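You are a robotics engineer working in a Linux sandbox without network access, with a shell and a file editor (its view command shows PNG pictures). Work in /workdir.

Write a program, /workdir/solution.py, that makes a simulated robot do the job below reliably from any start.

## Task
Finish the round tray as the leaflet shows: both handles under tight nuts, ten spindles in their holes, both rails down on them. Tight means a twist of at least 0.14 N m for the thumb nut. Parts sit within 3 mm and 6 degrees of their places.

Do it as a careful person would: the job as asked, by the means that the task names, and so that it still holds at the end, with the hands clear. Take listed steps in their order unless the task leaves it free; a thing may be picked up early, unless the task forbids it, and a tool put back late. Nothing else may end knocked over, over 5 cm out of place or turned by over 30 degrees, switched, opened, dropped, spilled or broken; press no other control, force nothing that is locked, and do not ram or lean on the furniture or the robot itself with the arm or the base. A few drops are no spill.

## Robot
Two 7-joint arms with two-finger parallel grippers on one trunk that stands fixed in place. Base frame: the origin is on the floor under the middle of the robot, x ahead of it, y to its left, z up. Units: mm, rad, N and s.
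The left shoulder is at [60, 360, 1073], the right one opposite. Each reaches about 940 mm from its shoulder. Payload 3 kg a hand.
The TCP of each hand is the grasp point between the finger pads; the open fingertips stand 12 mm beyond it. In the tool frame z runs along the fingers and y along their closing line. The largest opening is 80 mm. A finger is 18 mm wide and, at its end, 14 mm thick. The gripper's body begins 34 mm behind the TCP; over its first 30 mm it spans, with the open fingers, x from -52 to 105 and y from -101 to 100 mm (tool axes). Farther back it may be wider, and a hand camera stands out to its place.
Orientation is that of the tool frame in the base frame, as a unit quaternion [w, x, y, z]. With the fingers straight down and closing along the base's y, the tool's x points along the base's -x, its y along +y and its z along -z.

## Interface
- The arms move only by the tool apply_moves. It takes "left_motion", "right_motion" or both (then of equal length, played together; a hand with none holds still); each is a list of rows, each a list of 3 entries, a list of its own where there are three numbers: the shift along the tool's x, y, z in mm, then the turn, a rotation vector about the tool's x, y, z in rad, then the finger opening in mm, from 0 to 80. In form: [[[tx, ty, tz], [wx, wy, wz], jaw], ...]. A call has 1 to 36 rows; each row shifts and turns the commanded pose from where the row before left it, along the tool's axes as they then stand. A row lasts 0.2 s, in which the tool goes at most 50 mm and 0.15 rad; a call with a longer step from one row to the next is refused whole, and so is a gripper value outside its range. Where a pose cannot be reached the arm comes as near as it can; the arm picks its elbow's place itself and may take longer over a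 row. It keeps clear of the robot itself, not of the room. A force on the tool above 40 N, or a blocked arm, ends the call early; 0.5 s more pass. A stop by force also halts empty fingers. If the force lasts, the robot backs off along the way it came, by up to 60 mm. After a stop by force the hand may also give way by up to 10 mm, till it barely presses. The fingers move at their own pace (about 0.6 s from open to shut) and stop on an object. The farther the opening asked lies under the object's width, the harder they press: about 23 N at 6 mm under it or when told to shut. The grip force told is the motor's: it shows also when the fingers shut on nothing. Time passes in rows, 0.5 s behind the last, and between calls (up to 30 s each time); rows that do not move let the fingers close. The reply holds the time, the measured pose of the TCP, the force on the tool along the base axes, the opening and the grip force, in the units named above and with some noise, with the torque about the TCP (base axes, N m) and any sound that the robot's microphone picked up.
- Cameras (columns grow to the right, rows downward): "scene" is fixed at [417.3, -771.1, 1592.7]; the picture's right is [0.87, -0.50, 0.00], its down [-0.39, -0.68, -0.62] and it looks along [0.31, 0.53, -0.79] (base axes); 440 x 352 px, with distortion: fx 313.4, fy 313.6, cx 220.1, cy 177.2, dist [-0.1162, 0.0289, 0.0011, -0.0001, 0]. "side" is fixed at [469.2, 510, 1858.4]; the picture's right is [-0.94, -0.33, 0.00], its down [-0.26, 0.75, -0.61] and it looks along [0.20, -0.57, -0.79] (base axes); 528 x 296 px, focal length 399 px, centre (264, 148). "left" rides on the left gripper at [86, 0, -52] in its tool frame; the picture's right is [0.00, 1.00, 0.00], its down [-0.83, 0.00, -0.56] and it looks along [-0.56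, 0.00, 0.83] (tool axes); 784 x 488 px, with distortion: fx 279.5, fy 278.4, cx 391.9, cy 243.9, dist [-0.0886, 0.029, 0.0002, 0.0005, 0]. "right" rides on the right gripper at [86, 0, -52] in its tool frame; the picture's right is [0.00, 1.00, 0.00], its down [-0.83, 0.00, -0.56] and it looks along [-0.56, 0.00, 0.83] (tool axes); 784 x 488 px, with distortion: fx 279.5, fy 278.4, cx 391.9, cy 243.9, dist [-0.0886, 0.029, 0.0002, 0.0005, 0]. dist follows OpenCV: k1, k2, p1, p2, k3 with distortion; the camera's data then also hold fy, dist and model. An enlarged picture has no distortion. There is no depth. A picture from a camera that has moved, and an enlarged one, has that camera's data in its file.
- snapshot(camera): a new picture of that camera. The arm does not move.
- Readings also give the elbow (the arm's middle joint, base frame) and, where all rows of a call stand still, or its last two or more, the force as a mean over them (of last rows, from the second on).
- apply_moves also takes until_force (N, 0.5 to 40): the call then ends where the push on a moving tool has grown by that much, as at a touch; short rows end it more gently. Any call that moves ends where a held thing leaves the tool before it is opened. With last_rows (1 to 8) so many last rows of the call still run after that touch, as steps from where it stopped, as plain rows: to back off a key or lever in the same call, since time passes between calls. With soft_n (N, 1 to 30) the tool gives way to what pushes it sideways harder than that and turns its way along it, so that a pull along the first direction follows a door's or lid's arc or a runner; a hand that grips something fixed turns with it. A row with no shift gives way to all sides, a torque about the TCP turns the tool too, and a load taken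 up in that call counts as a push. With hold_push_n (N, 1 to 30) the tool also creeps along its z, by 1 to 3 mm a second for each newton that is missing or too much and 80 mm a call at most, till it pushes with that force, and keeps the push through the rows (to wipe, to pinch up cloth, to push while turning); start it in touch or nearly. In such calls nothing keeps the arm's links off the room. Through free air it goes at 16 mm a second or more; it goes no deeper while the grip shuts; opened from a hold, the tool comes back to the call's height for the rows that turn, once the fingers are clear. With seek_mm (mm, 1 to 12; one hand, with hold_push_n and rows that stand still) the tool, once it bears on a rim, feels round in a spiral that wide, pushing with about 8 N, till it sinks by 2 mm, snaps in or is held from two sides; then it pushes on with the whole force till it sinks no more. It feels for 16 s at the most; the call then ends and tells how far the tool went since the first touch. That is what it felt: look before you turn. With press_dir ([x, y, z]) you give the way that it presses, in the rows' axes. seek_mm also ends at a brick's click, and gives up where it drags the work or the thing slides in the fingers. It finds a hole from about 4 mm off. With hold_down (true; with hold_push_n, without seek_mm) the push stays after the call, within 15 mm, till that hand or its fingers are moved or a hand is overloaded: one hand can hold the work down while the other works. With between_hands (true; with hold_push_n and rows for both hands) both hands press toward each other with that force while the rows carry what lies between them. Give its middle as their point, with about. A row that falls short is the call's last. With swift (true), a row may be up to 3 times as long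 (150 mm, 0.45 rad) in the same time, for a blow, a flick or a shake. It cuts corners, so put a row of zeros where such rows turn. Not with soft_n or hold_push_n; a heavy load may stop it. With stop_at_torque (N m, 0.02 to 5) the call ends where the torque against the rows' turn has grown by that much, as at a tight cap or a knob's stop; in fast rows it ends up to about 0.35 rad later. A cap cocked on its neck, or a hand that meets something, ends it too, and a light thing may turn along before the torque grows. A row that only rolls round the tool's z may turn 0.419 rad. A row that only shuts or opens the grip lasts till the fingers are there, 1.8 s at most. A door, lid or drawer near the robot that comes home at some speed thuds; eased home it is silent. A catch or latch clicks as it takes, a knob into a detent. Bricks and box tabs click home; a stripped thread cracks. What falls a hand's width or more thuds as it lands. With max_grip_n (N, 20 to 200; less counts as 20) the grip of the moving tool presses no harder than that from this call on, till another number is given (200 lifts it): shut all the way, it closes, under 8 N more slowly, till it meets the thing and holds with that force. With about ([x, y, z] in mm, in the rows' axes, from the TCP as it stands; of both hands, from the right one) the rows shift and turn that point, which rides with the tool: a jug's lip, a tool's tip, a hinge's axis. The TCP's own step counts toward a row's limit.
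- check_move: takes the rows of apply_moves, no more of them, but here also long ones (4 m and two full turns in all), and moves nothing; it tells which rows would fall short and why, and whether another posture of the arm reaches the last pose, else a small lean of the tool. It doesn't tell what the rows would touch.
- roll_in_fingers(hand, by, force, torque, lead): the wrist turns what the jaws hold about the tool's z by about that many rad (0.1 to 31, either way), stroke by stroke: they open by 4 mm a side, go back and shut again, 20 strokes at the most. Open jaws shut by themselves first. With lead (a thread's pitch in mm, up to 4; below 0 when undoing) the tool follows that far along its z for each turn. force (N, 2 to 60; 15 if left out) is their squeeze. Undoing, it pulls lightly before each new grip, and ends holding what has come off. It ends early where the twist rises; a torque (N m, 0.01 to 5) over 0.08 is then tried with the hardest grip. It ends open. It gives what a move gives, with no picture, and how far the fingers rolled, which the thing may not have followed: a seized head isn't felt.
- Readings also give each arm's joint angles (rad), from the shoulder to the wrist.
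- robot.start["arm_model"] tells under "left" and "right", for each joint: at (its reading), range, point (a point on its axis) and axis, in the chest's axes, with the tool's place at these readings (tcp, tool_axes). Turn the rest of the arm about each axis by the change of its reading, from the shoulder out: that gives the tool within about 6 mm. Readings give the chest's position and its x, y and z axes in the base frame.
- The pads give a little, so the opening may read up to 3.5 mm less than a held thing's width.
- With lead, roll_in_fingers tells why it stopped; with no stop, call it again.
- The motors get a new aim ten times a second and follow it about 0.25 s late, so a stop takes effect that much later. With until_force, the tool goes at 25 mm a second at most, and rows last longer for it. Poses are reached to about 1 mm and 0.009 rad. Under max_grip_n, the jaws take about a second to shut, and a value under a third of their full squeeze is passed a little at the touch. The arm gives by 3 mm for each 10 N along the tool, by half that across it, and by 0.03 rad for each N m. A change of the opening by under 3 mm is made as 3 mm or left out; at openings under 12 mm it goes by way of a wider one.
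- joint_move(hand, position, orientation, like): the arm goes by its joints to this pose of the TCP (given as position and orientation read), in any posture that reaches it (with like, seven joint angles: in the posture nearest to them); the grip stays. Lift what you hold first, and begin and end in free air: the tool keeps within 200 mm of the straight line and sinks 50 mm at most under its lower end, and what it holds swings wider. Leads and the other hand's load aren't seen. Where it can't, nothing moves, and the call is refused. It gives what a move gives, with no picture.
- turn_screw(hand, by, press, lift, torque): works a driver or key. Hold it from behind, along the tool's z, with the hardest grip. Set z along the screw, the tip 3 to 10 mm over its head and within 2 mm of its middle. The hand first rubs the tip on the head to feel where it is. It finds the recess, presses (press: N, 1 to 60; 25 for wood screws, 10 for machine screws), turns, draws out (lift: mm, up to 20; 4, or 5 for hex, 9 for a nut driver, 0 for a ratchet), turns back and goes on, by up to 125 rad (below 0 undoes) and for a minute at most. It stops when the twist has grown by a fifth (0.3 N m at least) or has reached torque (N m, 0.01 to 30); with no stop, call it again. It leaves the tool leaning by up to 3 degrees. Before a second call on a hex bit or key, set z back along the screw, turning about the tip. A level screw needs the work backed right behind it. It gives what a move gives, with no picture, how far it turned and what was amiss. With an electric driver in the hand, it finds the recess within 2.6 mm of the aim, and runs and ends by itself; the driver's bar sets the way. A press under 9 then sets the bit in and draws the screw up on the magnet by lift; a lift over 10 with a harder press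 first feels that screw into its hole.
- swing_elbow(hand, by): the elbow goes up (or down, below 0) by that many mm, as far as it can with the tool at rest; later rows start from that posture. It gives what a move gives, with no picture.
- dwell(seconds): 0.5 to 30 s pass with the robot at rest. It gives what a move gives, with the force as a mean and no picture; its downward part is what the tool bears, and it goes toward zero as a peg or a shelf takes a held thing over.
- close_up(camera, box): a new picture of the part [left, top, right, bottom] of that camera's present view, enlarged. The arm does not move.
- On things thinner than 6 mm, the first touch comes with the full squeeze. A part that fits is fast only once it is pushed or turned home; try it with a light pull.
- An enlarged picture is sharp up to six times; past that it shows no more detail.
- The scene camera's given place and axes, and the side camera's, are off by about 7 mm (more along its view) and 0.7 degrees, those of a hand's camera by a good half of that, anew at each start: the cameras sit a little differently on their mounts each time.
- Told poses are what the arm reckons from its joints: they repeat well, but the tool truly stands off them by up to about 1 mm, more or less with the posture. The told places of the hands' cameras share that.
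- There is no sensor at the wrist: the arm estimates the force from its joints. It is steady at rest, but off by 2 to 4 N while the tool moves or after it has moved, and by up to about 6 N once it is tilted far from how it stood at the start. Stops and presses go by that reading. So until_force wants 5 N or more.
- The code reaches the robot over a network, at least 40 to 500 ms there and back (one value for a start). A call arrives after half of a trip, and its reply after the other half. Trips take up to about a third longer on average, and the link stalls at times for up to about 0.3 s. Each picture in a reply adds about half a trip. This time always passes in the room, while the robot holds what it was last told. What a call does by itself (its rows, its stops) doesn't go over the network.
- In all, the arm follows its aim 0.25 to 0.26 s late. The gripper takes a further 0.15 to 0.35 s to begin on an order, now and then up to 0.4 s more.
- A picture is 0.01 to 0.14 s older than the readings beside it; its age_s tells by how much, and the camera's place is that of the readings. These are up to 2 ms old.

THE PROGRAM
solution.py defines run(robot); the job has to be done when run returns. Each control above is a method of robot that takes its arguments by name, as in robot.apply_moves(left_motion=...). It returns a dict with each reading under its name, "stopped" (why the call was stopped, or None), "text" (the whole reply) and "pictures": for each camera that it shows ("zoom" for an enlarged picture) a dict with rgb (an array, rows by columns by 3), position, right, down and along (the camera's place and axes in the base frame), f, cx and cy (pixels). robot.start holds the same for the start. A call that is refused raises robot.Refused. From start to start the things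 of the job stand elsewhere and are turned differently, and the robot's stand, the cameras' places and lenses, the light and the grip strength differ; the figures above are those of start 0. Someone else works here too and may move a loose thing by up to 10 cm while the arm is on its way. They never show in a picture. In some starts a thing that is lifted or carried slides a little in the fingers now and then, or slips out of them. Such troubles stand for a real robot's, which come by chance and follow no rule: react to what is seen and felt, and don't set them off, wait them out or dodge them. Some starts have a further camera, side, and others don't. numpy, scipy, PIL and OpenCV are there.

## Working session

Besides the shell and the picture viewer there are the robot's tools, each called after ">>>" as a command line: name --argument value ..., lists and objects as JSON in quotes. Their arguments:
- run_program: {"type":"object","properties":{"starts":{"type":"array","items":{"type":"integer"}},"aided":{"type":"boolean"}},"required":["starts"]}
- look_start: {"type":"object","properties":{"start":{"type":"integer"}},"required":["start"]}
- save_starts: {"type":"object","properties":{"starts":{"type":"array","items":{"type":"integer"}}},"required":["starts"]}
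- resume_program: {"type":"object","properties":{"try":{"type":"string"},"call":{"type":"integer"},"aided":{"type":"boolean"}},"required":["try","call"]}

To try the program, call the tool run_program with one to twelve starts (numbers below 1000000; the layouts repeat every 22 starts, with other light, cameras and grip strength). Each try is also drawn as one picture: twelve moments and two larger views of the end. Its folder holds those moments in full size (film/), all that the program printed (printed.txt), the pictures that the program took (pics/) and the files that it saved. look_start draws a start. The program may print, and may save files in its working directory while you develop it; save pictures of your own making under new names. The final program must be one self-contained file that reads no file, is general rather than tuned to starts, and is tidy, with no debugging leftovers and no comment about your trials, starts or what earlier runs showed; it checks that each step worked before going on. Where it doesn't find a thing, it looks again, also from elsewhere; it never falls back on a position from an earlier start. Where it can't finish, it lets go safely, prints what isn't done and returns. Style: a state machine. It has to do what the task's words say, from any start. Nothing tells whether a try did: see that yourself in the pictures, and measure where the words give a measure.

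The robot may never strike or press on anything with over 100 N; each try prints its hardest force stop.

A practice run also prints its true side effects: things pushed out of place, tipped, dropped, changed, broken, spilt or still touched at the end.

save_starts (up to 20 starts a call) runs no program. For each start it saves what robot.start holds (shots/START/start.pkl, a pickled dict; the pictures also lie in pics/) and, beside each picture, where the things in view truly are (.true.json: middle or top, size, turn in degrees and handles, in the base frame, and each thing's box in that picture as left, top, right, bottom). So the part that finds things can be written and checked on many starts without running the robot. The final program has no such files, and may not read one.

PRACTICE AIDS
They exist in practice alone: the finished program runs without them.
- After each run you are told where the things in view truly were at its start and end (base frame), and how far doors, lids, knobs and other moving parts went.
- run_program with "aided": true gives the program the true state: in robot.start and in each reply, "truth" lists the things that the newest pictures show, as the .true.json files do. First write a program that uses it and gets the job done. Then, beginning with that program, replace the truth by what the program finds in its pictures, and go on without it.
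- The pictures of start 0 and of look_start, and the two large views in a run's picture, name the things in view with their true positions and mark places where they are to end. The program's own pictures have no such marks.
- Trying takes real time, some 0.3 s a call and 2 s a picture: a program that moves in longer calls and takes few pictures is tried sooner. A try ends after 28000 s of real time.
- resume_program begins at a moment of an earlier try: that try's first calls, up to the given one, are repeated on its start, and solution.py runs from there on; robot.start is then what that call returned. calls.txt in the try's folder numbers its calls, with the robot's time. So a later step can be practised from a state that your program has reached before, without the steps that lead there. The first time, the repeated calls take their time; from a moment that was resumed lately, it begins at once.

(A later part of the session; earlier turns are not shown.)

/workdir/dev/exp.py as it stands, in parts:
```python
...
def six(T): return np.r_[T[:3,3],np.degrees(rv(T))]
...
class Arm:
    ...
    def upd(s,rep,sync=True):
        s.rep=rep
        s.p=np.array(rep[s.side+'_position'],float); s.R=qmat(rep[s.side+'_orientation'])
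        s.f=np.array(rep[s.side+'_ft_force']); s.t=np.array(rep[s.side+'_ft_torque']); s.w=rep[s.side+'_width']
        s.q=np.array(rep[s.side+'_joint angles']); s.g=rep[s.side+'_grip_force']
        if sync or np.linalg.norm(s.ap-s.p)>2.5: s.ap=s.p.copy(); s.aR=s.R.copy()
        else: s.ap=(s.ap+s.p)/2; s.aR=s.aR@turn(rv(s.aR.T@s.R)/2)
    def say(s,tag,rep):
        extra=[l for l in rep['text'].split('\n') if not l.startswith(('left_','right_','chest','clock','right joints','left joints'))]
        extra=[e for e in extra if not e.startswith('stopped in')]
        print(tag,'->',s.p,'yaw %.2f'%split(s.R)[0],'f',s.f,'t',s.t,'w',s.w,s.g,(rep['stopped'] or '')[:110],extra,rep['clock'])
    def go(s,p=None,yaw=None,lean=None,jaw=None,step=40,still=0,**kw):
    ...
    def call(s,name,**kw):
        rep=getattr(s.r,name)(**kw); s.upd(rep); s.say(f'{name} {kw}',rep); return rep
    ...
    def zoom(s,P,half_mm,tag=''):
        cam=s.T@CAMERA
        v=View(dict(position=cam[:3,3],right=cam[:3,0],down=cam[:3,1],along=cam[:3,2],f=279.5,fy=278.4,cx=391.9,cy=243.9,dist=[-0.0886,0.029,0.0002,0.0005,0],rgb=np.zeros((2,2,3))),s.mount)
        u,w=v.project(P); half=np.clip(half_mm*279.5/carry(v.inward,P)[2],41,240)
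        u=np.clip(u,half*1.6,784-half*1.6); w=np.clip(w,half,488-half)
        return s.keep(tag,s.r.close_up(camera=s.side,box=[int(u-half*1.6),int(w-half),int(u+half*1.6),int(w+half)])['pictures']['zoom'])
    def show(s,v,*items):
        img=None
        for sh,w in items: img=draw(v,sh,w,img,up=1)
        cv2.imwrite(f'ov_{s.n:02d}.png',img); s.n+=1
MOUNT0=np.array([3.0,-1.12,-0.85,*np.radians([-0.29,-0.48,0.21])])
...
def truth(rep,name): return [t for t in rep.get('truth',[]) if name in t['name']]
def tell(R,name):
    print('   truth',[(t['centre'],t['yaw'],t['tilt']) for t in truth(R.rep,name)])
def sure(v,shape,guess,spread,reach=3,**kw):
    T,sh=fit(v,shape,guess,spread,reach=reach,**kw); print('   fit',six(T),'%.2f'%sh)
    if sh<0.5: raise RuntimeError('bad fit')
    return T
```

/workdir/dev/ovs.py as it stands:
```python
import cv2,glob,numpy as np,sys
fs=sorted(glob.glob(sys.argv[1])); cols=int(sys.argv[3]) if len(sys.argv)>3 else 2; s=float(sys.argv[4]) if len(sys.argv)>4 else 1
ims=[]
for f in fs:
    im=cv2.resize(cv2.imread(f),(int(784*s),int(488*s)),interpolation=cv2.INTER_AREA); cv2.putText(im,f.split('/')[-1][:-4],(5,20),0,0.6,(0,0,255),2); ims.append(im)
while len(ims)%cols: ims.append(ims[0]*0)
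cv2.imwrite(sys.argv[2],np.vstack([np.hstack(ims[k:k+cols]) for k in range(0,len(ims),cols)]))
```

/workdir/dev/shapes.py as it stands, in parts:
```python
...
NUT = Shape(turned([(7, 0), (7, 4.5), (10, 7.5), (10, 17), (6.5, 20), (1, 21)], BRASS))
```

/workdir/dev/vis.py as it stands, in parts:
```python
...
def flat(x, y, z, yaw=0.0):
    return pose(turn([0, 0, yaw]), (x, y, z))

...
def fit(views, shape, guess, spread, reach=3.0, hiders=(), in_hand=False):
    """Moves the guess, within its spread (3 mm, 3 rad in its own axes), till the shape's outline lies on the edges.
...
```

View /tmp/a.png

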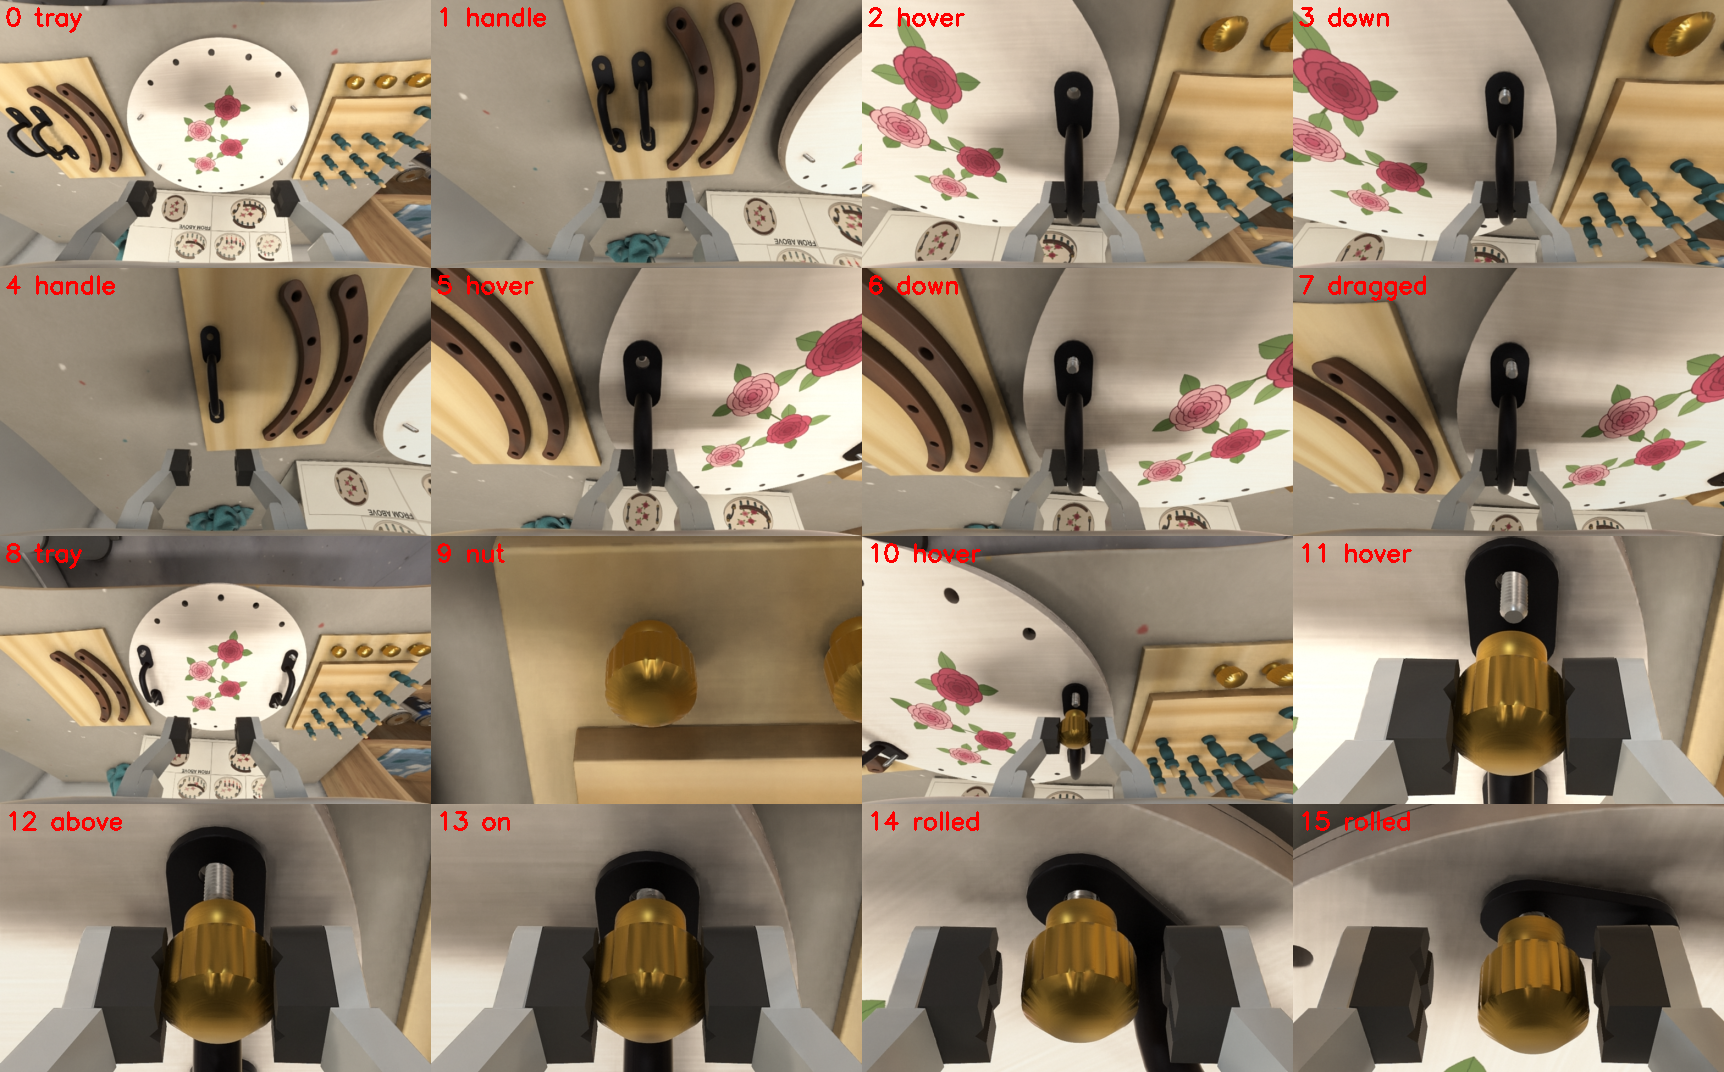

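```bash
cd /workdir; tail -12 runs/011_start0/calls.txt | cut -c1-200; cat > dev/p3.py <<'EOF'
import time
def run(robot):
    R=Arm(robot,'right'); R.mount=MOUNT0
    R.jaw=0
    N=flat(*R.p[:2],R.p[2]-16.85)
    def nut():
        nonlocal N
        z=R.zoom(R.p+[0,0,-10],25,'nut'); N=sure([z],NUT,N,[.2,.2,3,0,0,0]); R.show(z,(NUT,N))
    R.go(yaw=0.75,still=2); nut()
    for by in (1.5,3.0,6.0):
        R.call('roll_in_fingers',hand='right',by=by,lead=1.0)
        R.go(yaw=0.75,jaw=31,still=2); nut()
EOF
cat dev/vis.py dev/shapes.py dev/exp.py dev/p3.py > solution.py
```

```text
52 84.4 s close_up
53 86.5 s apply_moves
54 88.3 s apply_moves
55 90.1 s apply_moves
56 91.7 s apply_moves
57 93.2 s apply_moves
58 94.7 s apply_moves
59 94.9 s close_up
60 101.0 s roll_in_fingers
61 101.3 s close_up
62 121.0 s roll_in_fingers
63 121.3 s close_up
```

>>> resume_program --try "011_start0" --call 58 --aided true

```text
start 0: the program crashed; ended at 136 s after 8 calls; force stops 0; side effects: none; picture: runs/012_start0/film.png
truly, at the start (base frame, mm): rose tray board middle [757.0, -256.0, 747.0], turned -87.0 degrees; spindle middle [872.0, 112.0, 758.0], turned -89.0 degrees; spindle middle [874.0, 47.0, 758.0], turned -89.0 degrees; spindle middle [875.0, -18.0, 758.0], turned -89.0 degrees; spindle middle [817.0, 111.0, 758.0], turned -89.0 degrees; spindle middle [819.0, 46.0, 758.0], turned -89.0 degrees; spindle middle [820.0, -19.0, 758.0], turned -89.0 degrees; spindle middle [762.0, 109.0, 758.0], turned -89.0 degrees; spindle middle [764.0, 44.0, 758.0], turned -89.0 degrees; spindle middle [765.0, -21.0, 758.0], turned -89.0 degrees; spindle middle [707.0, 108.0, 758.0], turned -89.0 degrees; curved rail middle [760.0, -493.0, 736.0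], turned 4.0 degrees; bow handle middle [767.0, -600.0, 748.0], turned -86.0 degrees; curved rail middle [764.0, -545.0, 736.0], turned 4.0 degrees; bow handle middle [770.0, -645.0, 748.0], turned -86.0 degrees; thumb nut middle [654.0, 117.0, 739.0], turned 1.0 degrees
truly, at the end (base frame, mm): rose tray board middle [711.0, -259.0, 747.0], turned -93.0 degrees; spindle middle [872.0, 112.0, 758.0], turned -89.0 degrees; spindle middle [874.0, 47.0, 758.0], turned -89.0 degrees; spindle middle [875.0, -18.0, 758.0], turned -89.0 degrees; spindle middle [817.0, 111.0, 758.0], turned -89.0 degrees; spindle middle [819.0, 46.0, 758.0], turned -89.0 degrees; spindle middle [820.0, -19.0, 758.0], turned -89.0 degrees; spindle middle [762.0, 109.0, 758.0], turned -89.0 degrees; spindle middle [764.0, 44.0, 758.0], turned -89.0 degrees; spindle middle [765.0, -21.0, 758.0], turned -89.0 degrees; spindle middle [707.0, 108.0, 758.0], turned -89.0 degrees; curved rail middle [760.0, -493.0, 736.0], turned 4.0 degrees; bow handle middle [719.0, -138.0, 779.0], turned -93.0 degrees; curved rail middle [764.0, -545.0, 736.0], turned 4.0 degrees; bow handle middle [703.0, -380.0, 779.0], turned -93.0 degrees; thumb nut middle [654.0, 117.0, 739.0], turned 1.0 degrees
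r go [ 656.2 -132.2  786.8]  -> [ 656.3 -131.7  786.9] yaw 0.75 f [-0.3 -0.5  0.6] t [ 0.07 -0.27 -0.02] w 19.3 22.6  [] 97.0
   fit [ 655.97 -131.91  769.65   -0.     -0.      0.  ] 0.63
roll_in_fingers {'hand': 'right', 'by': 1.5, 'lead': 1.0} -> [ 656.4 -132.7  786.6] yaw -0.75 f [-0.4 -0.7  1. ] t [ 0.2  -0.26  0.04] w 31.3 0.0  ['fingers rolled: 1.501', 'strokes: 2'] 104.6
r go [ 656.4 -132.7  786.6]  -> [ 656.4 -132.1  785.8] yaw 0.75 f [ 0.1 -0.8  0.1] t [ 0.15 -0.24 -0.21] w 31.3 0.0  [] 107.9
   fit [ 655.61 -131.61  769.08   -0.     -0.      0.  ] 0.79
roll_in_fingers {'hand': 'right', 'by': 3.0, 'lead': 1.0} -> [ 656.9 -132.9  786.6] yaw -0.16 f [-0.1 -0.8  0.7] t [ 0.17 -0.21 -0.06] w 31.0 0.1  ['fingers rolled: 2.985', 'strokes: 4'] 133.0
r go [ 656.9 -132.9  786.6]  -> [ 657.2 -132.2  786.4] yaw 0.75 f [-0.1 -0.7  1.7] t [ 0.09 -0.24  0.02] w 31.0 0.1  [] 135.6
   fit [ 655.6 -131.6  768.1   -0.    -0.     0. ] 0.25
Traceback (most recent call last):
  File "solution.py", line 321, in run
    R.go(yaw=0.75,jaw=31,still=2); nut()
                                   ~~~^^
  File "solution.py", line 317, in nut
    z=R.zoom(R.p+[0,0,-10],25,'nut'); N=sure([z],NUT,N,[.2,.2,3,0,0,0]); R.show(z,(NUT,N))
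                                        ~~~~^^^^^^^^^^^^^^^^^^^^^^^^^^^
  File "solution.py", line 308, in sure
    if sh<0.5: raise RuntimeError('bad fit')
               ^^^^^^^^^^^^^^^^^^^^^^^^^^^^^
RuntimeError: bad fit
```

```bash
cd /workdir; ls runs; cat runs/012*/printed.txt | cut -c1-330
```

```text
003_start0
004_start0
005_start0
006_start0
007_start0
008_start0
009_start0
010_start0
011_start0
012_start0
r go [ 656.2 -132.2  786.8]  -> [ 656.3 -131.7  786.9] yaw 0.75 f [-0.3 -0.5  0.6] t [ 0.07 -0.27 -0.02] w 19.3 22.6  [] 97.0
   fit [ 655.97 -131.91  769.65   -0.     -0.      0.  ] 0.63
roll_in_fingers {'hand': 'right', 'by': 1.5, 'lead': 1.0} -> [ 656.4 -132.7  786.6] yaw -0.75 f [-0.4 -0.7  1. ] t [ 0.2  -0.26  0.04] w 31.3 0.0  ['fingers rolled: 1.501', 'strokes: 2'] 104.6
r go [ 656.4 -132.7  786.6]  -> [ 656.4 -132.1  785.8] yaw 0.75 f [ 0.1 -0.8  0.1] t [ 0.15 -0.24 -0.21] w 31.3 0.0  [] 107.9
   fit [ 655.61 -131.61  769.08   -0.     -0.      0.  ] 0.79
roll_in_fingers {'hand': 'right', 'by': 3.0, 'lead': 1.0} -> [ 656.9 -132.9  786.6] yaw -0.16 f [-0.1 -0.8  0.7] t [ 0.17 -0.21 -0.06] w 31.0 0.1  ['fingers rolled: 2.985', 'strokes: 4'] 133.0
r go [ 656.9 -132.9  786.6]  -> [ 657.2 -132.2  786.4] yaw 0.75 f [-0.1 -0.7  1.7] t [ 0.09 -0.24  0.02] w 31.0 0.1  [] 135.6
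   fit [ 655.6 -131.6  768.1   -0.    -0.     0. ] 0.25
Traceback (most recent call last):
  File "solution.py", line 321, in run
    R.go(yaw=0.75,jaw=31,still=2); nut()
                                   ~~~^^
  File "solution.py", line 317, in nut
    z=R.zoom(R.p+[0,0,-10],25,'nut'); N=sure([z],NUT,N,[.2,.2,3,0,0,0]); R.show(z,(NUT,N))
                                        ~~~~^^^^^^^^^^^^^^^^^^^^^^^^^^^
  File "solution.py", line 308, in sure
    if sh<0.5: raise RuntimeError('bad fit')
               ^^^^^^^^^^^^^^^^^^^^^^^^^^^^^
RuntimeError: bad fit
```

```bash
cd /workdir; python3 dev/ovs.py 'runs/012_start0/pics/*zoom.png' /tmp/a.png 2 0.9; ls runs/012_start0/pics; cat runs/012_start0/calls.txt | tail -9
```

```text
076_zoom.json
076_zoom.png
080_zoom.json
080_zoom.png
084_zoom.json
084_zoom.png
58 94.7 s apply_moves
59 97.0 s apply_moves
60 97.3 s close_up
61 104.6 s roll_in_fingers
62 107.9 s apply_moves
63 108.2 s close_up
64 133.0 s roll_in_fingers
65 135.6 s apply_moves
66 135.8 s close_up
```

View /tmp/a.png

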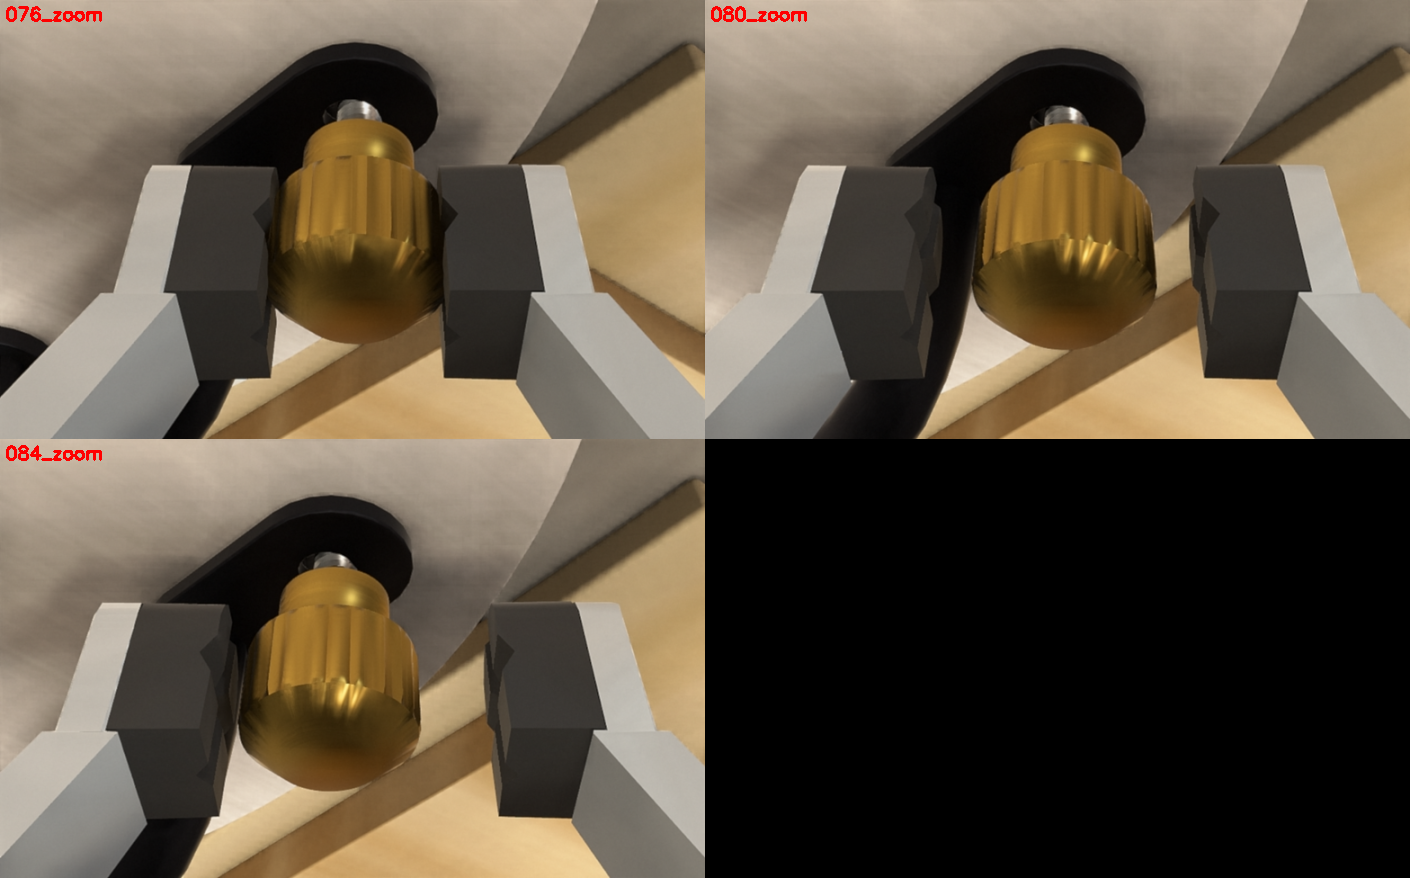

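```bash
cd /workdir; cat > dev/p3.py <<'EOF'
import time
def run(robot):
    R=Arm(robot,'right'); R.mount=MOUNT0
    R.jaw=0
    N=flat(*R.p[:2],R.p[2]-16.85)
    def nut():
        nonlocal N
        z=R.zoom(R.p+[0,0,-10],25,'nut'); N,sh=fit([z],NUT,N,[.3,.3,3,0,0,0]); print('   nut',six(N),sh); R.show(z,(NUT,N))
    y0=-0.03; p0=R.p.copy()
    R.go(yaw=y0+0.78,jaw=27,still=1)
    z=[0,0,0]
    for k in range(12):
        stroke=[[z,z,0]]+[[[0,0,0.0625],[0,0,0.39],0]]*4+[[z,z,27]]+[[z,[0,0,-0.39],27]]*4
        t=time.time()
        rep=robot.apply_moves(right_motion=stroke*3,stop_at_torque=0.22); R.upd(rep); R.say('strokes %d %.1f'%(k,time.time()-t),rep)
        tell(R,'tray')
        if rep['stopped']:
            print(rep['text']); break
        if k%2: R.go(still=1); nut()
    R.go(still=2); nut()
EOF
cat dev/vis.py dev/shapes.py dev/exp.py dev/p3.py > solution.py
```

```text
(no output)
```

>>> resume_program --try "011_start0" --call 58 --aided true

```text
start 0: the program ran to its end; ended at 112 s after 5 calls; force stops 0; side effects: none; picture: runs/013_start0/film.png
truly, at the start (base frame, mm): rose tray board middle [757.0, -256.0, 747.0], turned -87.0 degrees; spindle middle [872.0, 112.0, 758.0], turned -89.0 degrees; spindle middle [874.0, 47.0, 758.0], turned -89.0 degrees; spindle middle [875.0, -18.0, 758.0], turned -89.0 degrees; spindle middle [817.0, 111.0, 758.0], turned -89.0 degrees; spindle middle [819.0, 46.0, 758.0], turned -89.0 degrees; spindle middle [820.0, -19.0, 758.0], turned -89.0 degrees; spindle middle [762.0, 109.0, 758.0], turned -89.0 degrees; spindle middle [764.0, 44.0, 758.0], turned -89.0 degrees; spindle middle [765.0, -21.0, 758.0], turned -89.0 degrees; spindle middle [707.0, 108.0, 758.0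], turned -89.0 degrees; curved rail middle [760.0, -493.0, 736.0], turned 4.0 degrees; bow handle middle [767.0, -600.0, 748.0], turned -86.0 degrees; curved rail middle [764.0, -545.0, 736.0], turned 4.0 degrees; bow handle middle [770.0, -645.0, 748.0], turned -86.0 degrees; thumb nut middle [654.0, 117.0, 739.0], turned 1.0 degrees
truly, at the end (base frame, mm): rose tray board middle [710.0, -256.0, 747.0], turned -92.0 degrees; spindle middle [872.0, 112.0, 758.0], turned -89.0 degrees; spindle middle [874.0, 47.0, 758.0], turned -89.0 degrees; spindle middle [875.0, -18.0, 758.0], turned -89.0 degrees; spindle middle [817.0, 111.0, 758.0], turned -89.0 degrees; spindle middle [819.0, 46.0, 758.0], turned -89.0 degrees; spindle middle [820.0, -19.0, 758.0], turned -89.0 degrees; spindle middle [762.0, 109.0, 758.0], turned -89.0 degrees; spindle middle [764.0, 44.0, 758.0], turned -89.0 degrees; spindle middle [765.0, -21.0, 758.0], turned -89.0 degrees; spindle middle [707.0, 108.0, 758.0], turned -89.0 degrees; curved rail middle [760.0, -493.0, 736.0], turned 4.0 degrees; bow handle middle [714.0, -135.0, 779.0], turned -92.0 degrees; curved rail middle [764.0, -545.0, 736.0], turned 4.0 degrees; bow handle middle [705.0, -378.0, 779.0], turned -91.0 degrees; thumb nut middle [654.0, 117.0, 739.0], turned 1.0 degrees
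r go [ 656.2 -132.2  786.8]  -> [ 656.6 -131.8  786.5] yaw 0.75 f [-0.1  0.5  0.6] t [-0.04 -0.21 -0.03] w 27.4 0.0  [] 96.8
strokes 0 9.9 -> [ 655.9 -131.7  785.6] yaw 0.76 f [ 0.2 -1.   0.7] t [ 0.18 -0.2  -0.2 ] w 27.4 0.0  [] 107.6
   truth [([710.0, -256.0, 747.0], -92.0, 0)]
strokes 1 2.5 -> [ 655.9 -131.8  785.6] yaw 0.20 f [-0.8 -2.   1.8] t [ 0.14 -0.1  -0.05] w 19.3 22.7 stopped in row 4 (right hand): the torque grew by the amount asked; the commanded pose is now the measured one [] 109.5
   truth [([710.0, -256.0, 747.0], -92.0, 0)]
clock: 109.5
left_position: [400.6, 419.8, 1049.4]
left_orientation: [0.001, -0.001, 1.0, -0.001]
left_ft_force: [-1.3, -0.3, 0.0]
left_ft_torque: [0.17, 0.05, -0.09]
left_width: 79.9
left_grip_force: 0.1
left_joint angles: [0.061, -0.634, -0.227, 2.714, -0.152, 1.051, -0.044]
left_elbow: [-61.0, 386.0, 1375.0]
right_position: [655.9, -131.8, 785.6]
right_orientation: [-0.001, -0.101, 0.995, 0.001]
right_ft_force: [-0.8, -2.0, 1.8]
right_ft_torque: [0.14, -0.1, -0.05]
right_width: 19.3
right_grip_force: 22.7
right_joint angles: [0.246, 0.7, 0.122, 1.847, -0.133, 0.606, 0.244]
right_elbow: [316.1, -285.9, 1262.1]
right joints allow a turn about the tool's z of: [2.443, -4.363]
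chest position: [-0.2, 0.7, 1073.0]
chest axes: [[1.0, 0.0001, 0.0001], [-0.0001, 1.0, -0.0005], [-0.0001, 0.0005, 1.0]]
stopped in row 4 (right hand): the torque grew by the amount asked; the commanded pose is now the measured one
r go [ 655.9 -131.8  785.6]  -> [ 655.9 -131.8  785.6] yaw 0.20 f [-0.7 -0.8  1.4] t [ 0.14 -0.09 -0.06] w 27.2 0.0  [] 111.1
   nut [ 655.81 -131.54  768.28   -0.     -0.      0.  ] 0.8388278388278388
```

```bash
cd /workdir; cat runs/013*/printed.txt | cut -c1-330
```

```text
r go [ 656.2 -132.2  786.8]  -> [ 656.6 -131.8  786.5] yaw 0.75 f [-0.1  0.5  0.6] t [-0.04 -0.21 -0.03] w 27.4 0.0  [] 96.8
strokes 0 9.9 -> [ 655.9 -131.7  785.6] yaw 0.76 f [ 0.2 -1.   0.7] t [ 0.18 -0.2  -0.2 ] w 27.4 0.0  [] 107.6
   truth [([710.0, -256.0, 747.0], -92.0, 0)]
strokes 1 2.5 -> [ 655.9 -131.8  785.6] yaw 0.20 f [-0.8 -2.   1.8] t [ 0.14 -0.1  -0.05] w 19.3 22.7 stopped in row 4 (right hand): the torque grew by the amount asked; the commanded pose is now the measured one [] 109.5
   truth [([710.0, -256.0, 747.0], -92.0, 0)]
clock: 109.5
left_position: [400.6, 419.8, 1049.4]
left_orientation: [0.001, -0.001, 1.0, -0.001]
left_ft_force: [-1.3, -0.3, 0.0]
left_ft_torque: [0.17, 0.05, -0.09]
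left_width: 79.9
left_grip_force: 0.1
left_joint angles: [0.061, -0.634, -0.227, 2.714, -0.152, 1.051, -0.044]
left_elbow: [-61.0, 386.0, 1375.0]
right_position: [655.9, -131.8, 785.6]
right_orientation: [-0.001, -0.101, 0.995, 0.001]
right_ft_force: [-0.8, -2.0, 1.8]
right_ft_torque: [0.14, -0.1, -0.05]
right_width: 19.3
right_grip_force: 22.7
right_joint angles: [0.246, 0.7, 0.122, 1.847, -0.133, 0.606, 0.244]
right_elbow: [316.1, -285.9, 1262.1]
right joints allow a turn about the tool's z of: [2.443, -4.363]
chest position: [-0.2, 0.7, 1073.0]
chest axes: [[1.0, 0.0001, 0.0001], [-0.0001, 1.0, -0.0005], [-0.0001, 0.0005, 1.0]]
stopped in row 4 (right hand): the torque grew by the amount asked; the commanded pose is now the measured one
r go [ 655.9 -131.8  785.6]  -> [ 655.9 -131.8  785.6] yaw 0.20 f [-0.7 -0.8  1.4] t [ 0.14 -0.09 -0.06] w 27.2 0.0  [] 111.1
   nut [ 655.81 -131.54  768.28   -0.     -0.      0.  ] 0.8388278388278388
```

```bash
cd /workdir; cat > dev/p3.py <<'EOF'
import time
def run(robot):
    R=Arm(robot,'right'); R.mount=MOUNT0
    R.jaw=0
    N=flat(*R.p[:2],R.p[2]-16.85)
    def nut():
        nonlocal N
        z=R.zoom(R.p+[0,0,-10],25,'nut'); N,sh=fit([z],NUT,flat(*R.p[:2],N[2,3]),[.3,.3,3,0,0,0]); print('   nut',six(N),sh); R.show(z,(NUT,N))
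    y0=-0.03; p0=R.p.copy()
    R.go(yaw=y0-0.78,still=1)
    z=[0,0,0]
    for k in range(13):
        stroke=[[z,z,27]]+[[z,[0,0,-0.39],27]]*4+[[z,z,0]]+[[[0,0,0.0625],[0,0,0.39],0]]*4
        t=time.time()
        rep=robot.apply_moves(right_motion=stroke*3); R.upd(rep); R.say('strokes %d %.1f'%(k,time.time()-t),rep)
        tell(R,'tray')
        if rep['stopped']:
            print(rep['text']); break
        nut()
EOF
cat dev/vis.py dev/shapes.py dev/exp.py dev/p3.py > solution.py
```

```text
(no output)
```

>>> resume_program --try "011_start0" --call 58 --aided true

```text
start 0: the program ran to its end; ended at 237 s after 27 calls; force stops 0; side effects: gt round is still touched; picture: runs/014_start0/film.png
truly, at the start (base frame, mm): rose tray board middle [757.0, -256.0, 747.0], turned -87.0 degrees; spindle middle [872.0, 112.0, 758.0], turned -89.0 degrees; spindle middle [874.0, 47.0, 758.0], turned -89.0 degrees; spindle middle [875.0, -18.0, 758.0], turned -89.0 degrees; spindle middle [817.0, 111.0, 758.0], turned -89.0 degrees; spindle middle [819.0, 46.0, 758.0], turned -89.0 degrees; spindle middle [820.0, -19.0, 758.0], turned -89.0 degrees; spindle middle [762.0, 109.0, 758.0], turned -89.0 degrees; spindle middle [764.0, 44.0, 758.0], turned -89.0 degrees; spindle middle [765.0, -21.0, 758.0], turned -89.0 degrees; spindle middle [707.0, 108.0, 758.0], turned -89.0 degrees; curved rail middle [760.0, -493.0, 736.0], turned 4.0 degrees; bow handle middle [767.0, -600.0, 748.0], turned -86.0 degrees; curved rail middle [764.0, -545.0, 736.0], turned 4.0 degrees; bow handle middle [770.0, -645.0, 748.0], turned -86.0 degrees; thumb nut middle [654.0, 117.0, 739.0], turned 1.0 degrees
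truly, at the end (base frame, mm): rose tray board middle [719.0, -238.0, 747.0], turned -105.0 degrees; spindle middle [872.0, 112.0, 758.0], turned -89.0 degrees; spindle middle [874.0, 47.0, 758.0], turned -89.0 degrees; spindle middle [875.0, -18.0, 758.0], turned -89.0 degrees; spindle middle [817.0, 111.0, 758.0], turned -89.0 degrees; spindle middle [819.0, 46.0, 758.0], turned -89.0 degrees; spindle middle [820.0, -19.0, 758.0], turned -89.0 degrees; spindle middle [762.0, 109.0, 758.0], turned -89.0 degrees; spindle middle [764.0, 44.0, 758.0], turned -89.0 degrees; spindle middle [765.0, -21.0, 758.0], turned -89.0 degrees; spindle middle [707.0, 108.0, 758.0], turned -89.0 degrees; curved rail middle [760.0, -493.0, 736.0], turned 4.0 degrees; bow handle middle [750.0, -121.0, 779.0], turned -105.0 degrees; curved rail middle [764.0, -545.0, 736.0], turned 4.0 degrees; bow handle middle [688.0, -357.0, 779.0], turned -105.0 degrees; thumb nut middle [654.0, 117.0, 739.0], turned 1.0 degrees
  784. ] yaw -0.81 f [ 2.2 -1.   3.1] t [ 0.02 -0.16 -0.05] w 19.3 23.2  [] 128.2
   truth [([710.0, -256.0, 747.0], -92.0, 0)]
   nut [ 656.59 -132.66  766.94   -0.     -0.     -0.  ] 0.8383233532934131
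strokes 3 11.8 -> [ 656.7 -132.6  782.3] yaw -0.81 f [ 2.2 -2.7  1.6] t [ 0.   -0.11 -0.08] w 19.3 23.5  [] 139.0
   truth [([710.0, -256.0, 747.0], -92.0, 0)]
   nut [ 656.68 -132.54  765.83   -0.     -0.     -0.  ] 0.7300613496932515
strokes 4 11.8 -> [ 656.3 -132.1  780.7] yaw -0.81 f [-0.3 -1.   0.7] t [ 0.13 -0.13  0.04] w 19.1 23.0  [] 149.9
   truth [([710.0, -256.0, 747.0], -92.0, 0)]
   nut [ 656.25 -131.96  765.53   -0.     -0.     -0.  ] 0.8427672955974843
strokes 5 13.4 -> [ 656.1 -132.2  779.9] yaw -0.81 f [-1.3 -0.5  1.5] t [ 0.18 -0.23 -0.14] w 19.1 23.6  [] 159.9
   truth [([710.0, -256.0, 747.0], -92.0, 0)]
   nut [ 656.1  -132.05  764.88   -0.     -0.     -0.  ] 0.84472049689441
strokes 6 14.7 -> [ 656.4 -132.9  778.3] yaw -0.81 f [ 1.5 -2.8  0.9] t [0.01 0.04 0.05] w 18.9 23.2  [] 170.8
   truth [([710.0, -256.0, 747.0], -92.0, 0)]
   nut [ 656.45 -132.79  763.8    -0.     -0.     -0.  ] 0.8227848101265823
strokes 7 15.7 -> [ 655.8 -132.1  777.5] yaw -0.81 f [ 0.5 -0.2  0. ] t [ 0.21 -0.06  0.02] w 19.3 23.2  [] 181.8
   truth [([710.0, -256.0, 747.0], -92.0, 0)]
   nut [ 655.85 -131.91  763.71   -0.     -0.     -0.  ] 0.9937888198757764
strokes 8 12.8 -> [ 655.7 -131.9  776.1] yaw -0.81 f [-1.  -0.1  0.5] t [ 0.11 -0.25  0.06] w 19.4 22.8  [] 192.4
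   truth [([710.0, -256.0, 747.0], -92.0, 0)]
   nut [ 655.9  -131.62  764.05   -0.      0.     -0.  ] 0.9939024390243902
strokes 9 17.2 -> [ 656.9 -132.3  775. ] yaw -0.81 f [-0.2 -0.5  0.5] t [ 0.16 -0.04  0.08] w 0.0 17.5  [] 203.3
   truth [([716.0, -253.0, 747.0], -100.0, 0)]
   nut [ 656.9  -132.3   764.05    0.      0.      0.  ] 0.0
strokes 10 9.7 -> [ 656.4 -132.2  773.2] yaw -0.81 f [ 0.1 -0.7  0.2] t [ 0.23 -0.11 -0.15] w 0.0 18.2  [] 214.6
   truth [([719.0, -245.0, 747.0], -104.0, 0)]
   nut [ 656.4  -132.2   764.05    0.      0.      0.  ] 0.0
strokes 11 9.5 -> [ 655.7 -132.3  772.5] yaw -0.81 f [ 0.8 -1.3  1. ] t [ 0.18 -0.19  0.07] w 0.0 18.0  [] 225.5
   truth [([719.0, -245.0, 747.0], -104.0, 0)]
   nut [ 655.7  -132.3   764.05    0.      0.      0.  ] 0.0
strokes 12 18.2 -> [ 656.6 -132.1  772.5] yaw -0.81 f [ 3.2 -0.3  5.2] t [ 0.03 -0.11  0.06] w 0.0 17.9  [] 236.1
   truth [([719.0, -238.0, 747.0], -105.0, 0)]
   nut [ 656.6  -132.1   764.05    0.      0.      0.  ] 0.0
```

```bash
cd /workdir; cat runs/014*/printed.txt | cut -c1-330 | head -30;  python3 dev/ovs.py 'runs/014_start0/ov*.png' /tmp/a.png 4 0.5
```

```text
r go [ 656.2 -132.2  786.8]  -> [ 656.2 -132.4  786.7] yaw -0.80 f [-0.3 -1.1  1. ] t [ 0.08 -0.27  0.08] w 19.3 23.1  [] 96.8
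strokes 0 10.6 -> [ 656.1 -132.   786. ] yaw -0.81 f [-0.1 -0.4  1.1] t [ 0.15 -0.17 -0.09] w 19.4 22.9  [] 106.9
   truth [([710.0, -256.0, 747.0], -92.0, 0)]
   nut [ 655.83 -132.    768.91   -0.     -0.     -0.  ] 0.8780487804878049
strokes 1 11.8 -> [ 656.2 -132.5  784.7] yaw -0.81 f [-0.3 -1.4  1.7] t [ 0.16 -0.04 -0.07] w 19.3 23.2  [] 117.5
   truth [([710.0, -256.0, 747.0], -92.0, 0)]
   nut [ 656.06 -132.46  767.67   -0.     -0.     -0.  ] 0.8363636363636363
strokes 2 12.1 -> [ 656.7 -132.7  784. ] yaw -0.81 f [ 2.2 -1.   3.1] t [ 0.02 -0.16 -0.05] w 19.3 23.2  [] 128.2
   truth [([710.0, -256.0, 747.0], -92.0, 0)]
   nut [ 656.59 -132.66  766.94   -0.     -0.     -0.  ] 0.8383233532934131
strokes 3 11.8 -> [ 656.7 -132.6  782.3] yaw -0.81 f [ 2.2 -2.7  1.6] t [ 0.   -0.11 -0.08] w 19.3 23.5  [] 139.0
   truth [([710.0, -256.0, 747.0], -92.0, 0)]
   nut [ 656.68 -132.54  765.83   -0.     -0.     -0.  ] 0.7300613496932515
strokes 4 11.8 -> [ 656.3 -132.1  780.7] yaw -0.81 f [-0.3 -1.   0.7] t [ 0.13 -0.13  0.04] w 19.1 23.0  [] 149.9
   truth [([710.0, -256.0, 747.0], -92.0, 0)]
   nut [ 656.25 -131.96  765.53   -0.     -0.     -0.  ] 0.8427672955974843
strokes 5 13.4 -> [ 656.1 -132.2  779.9] yaw -0.81 f [-1.3 -0.5  1.5] t [ 0.18 -0.23 -0.14] w 19.1 23.6  [] 159.9
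   truth [([710.0, -256.0, 747.0], -92.0, 0)]
   nut [ 656.1  -132.05  764.88   -0.     -0.     -0.  ] 0.84472049689441
strokes 6 14.7 -> [ 656.4 -132.9  778.3] yaw -0.81 f [ 1.5 -2.8  0.9] t [0.01 0.04 0.05] w 18.9 23.2  [] 170.8
   truth [([710.0, -256.0, 747.0], -92.0, 0)]
   nut [ 656.45 -132.79  763.8    -0.     -0.     -0.  ] 0.8227848101265823
strokes 7 15.7 -> [ 655.8 -132.1  777.5] yaw -0.81 f [ 0.5 -0.2  0. ] t [ 0.21 -0.06  0.02] w 19.3 23.2  [] 181.8
   truth [([710.0, -256.0, 747.0], -92.0, 0)]
   nut [ 655.85 -131.91  763.71   -0.     -0.     -0.  ] 0.9937888198757764
strokes 8 12.8 -> [ 655.7 -131.9  776.1] yaw -0.81 f [-1.  -0.1  0.5] t [ 0.11 -0.25  0.06] w 19.4 22.8  [] 192.4
   truth [([710.0, -256.0, 747.0], -92.0, 0)]
   nut [ 655.9  -131.62  764.05   -0.      0.     -0.  ] 0.9939024390243902
strokes 9 17.2 -> [ 656.9 -132.3  775. ] yaw -0.81 f [-0.2 -0.5  0.5] t [ 0.16 -0.04  0.08] w 0.0 17.5  [] 203.3
   truth [([716.0, -253.0, 747.0], -100.0, 0)]
```

View /tmp/a.png

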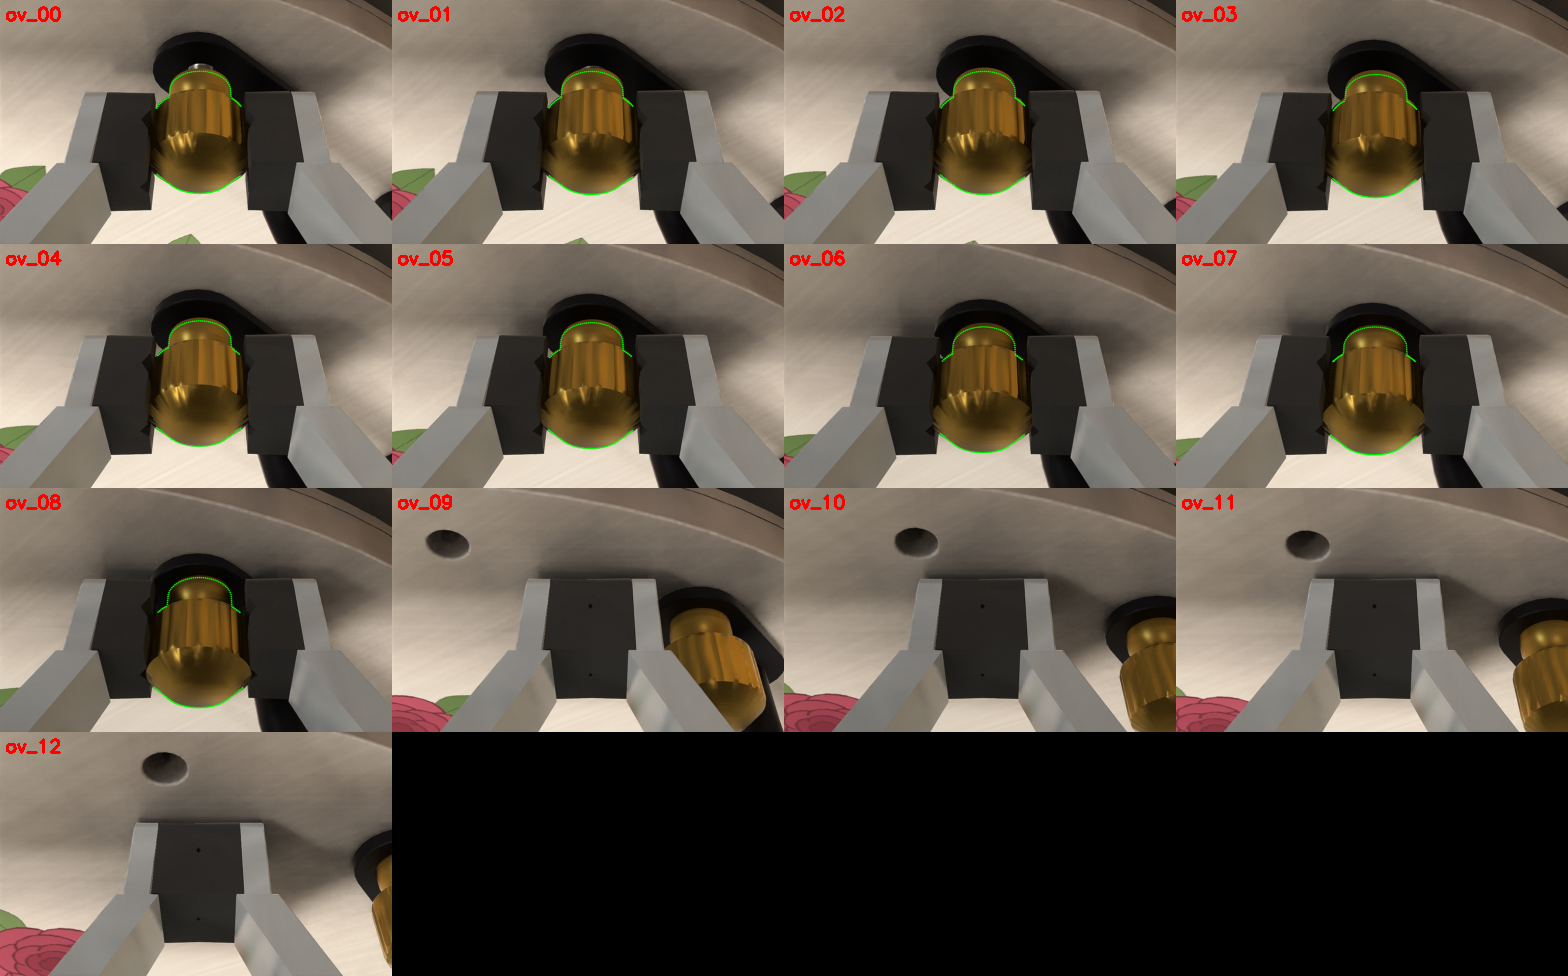

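```bash
cd /workdir; sed -n 58,85p runs/014_start0/calls.txt | tr '\n' ';'; cat > dev/p3.py <<'EOF'
import time
def run(robot):
    R=Arm(robot,'right'); R.mount=MOUNT0
    R.jaw=0
    N=flat(*R.p[:2],764)
    def nut():
        nonlocal N
        z=R.zoom(R.p+[0,0,-10],25,'nut'); N,sh=fit([z],NUT,flat(*R.p[:2],N[2,3]),[.3,.3,3,0,0,0]); print('   nut',six(N),sh); R.show(z,(NUT,N))
    R.go(jaw=27); R.go([656.2,-132.3,780.5],still=1)
    z=[0,0,0]
    for k in range(13):
        stroke=[[z,z,27]]+[[z,[0,0,-0.39],27]]*4+[[z,z,0]]+[[[0,0,0],[0,0,0.39],0]]*4
        rep=robot.apply_moves(right_motion=stroke); R.upd(rep); R.say('stroke %d'%k,rep)
        tell(R,'tray')
        if k%2==0: nut()
        if rep['stopped'] or abs(truth(rep,'tray')[0]['yaw']+92)>2:
            nut(); break
EOF
cat dev/vis.py dev/shapes.py dev/exp.py dev/p3.py > solution.py
```

```text
58 94.7 s apply_moves;59 96.8 s apply_moves;60 106.9 s apply_moves;61 107.2 s close_up;62 117.5 s apply_moves;63 117.8 s close_up;64 128.2 s apply_moves;65 128.4 s close_up;66 139.0 s apply_moves;67 139.3 s close_up;68 149.9 s apply_moves;69 150.1 s close_up;70 159.9 s apply_moves;71 160.2 s close_up;72 170.8 s apply_moves;73 171.0 s close_up;74 181.8 s apply_moves;75 182.1 s close_up;76 192.4 s apply_moves;77 192.7 s close_up;78 203.3 s apply_moves;79 203.6 s close_up;80 214.6 s apply_moves;81 214.9 s close_up;82 225.5 s apply_moves;83 225.7 s close_up;84 236.1 s apply_moves;85 236.4 s close_up;
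```

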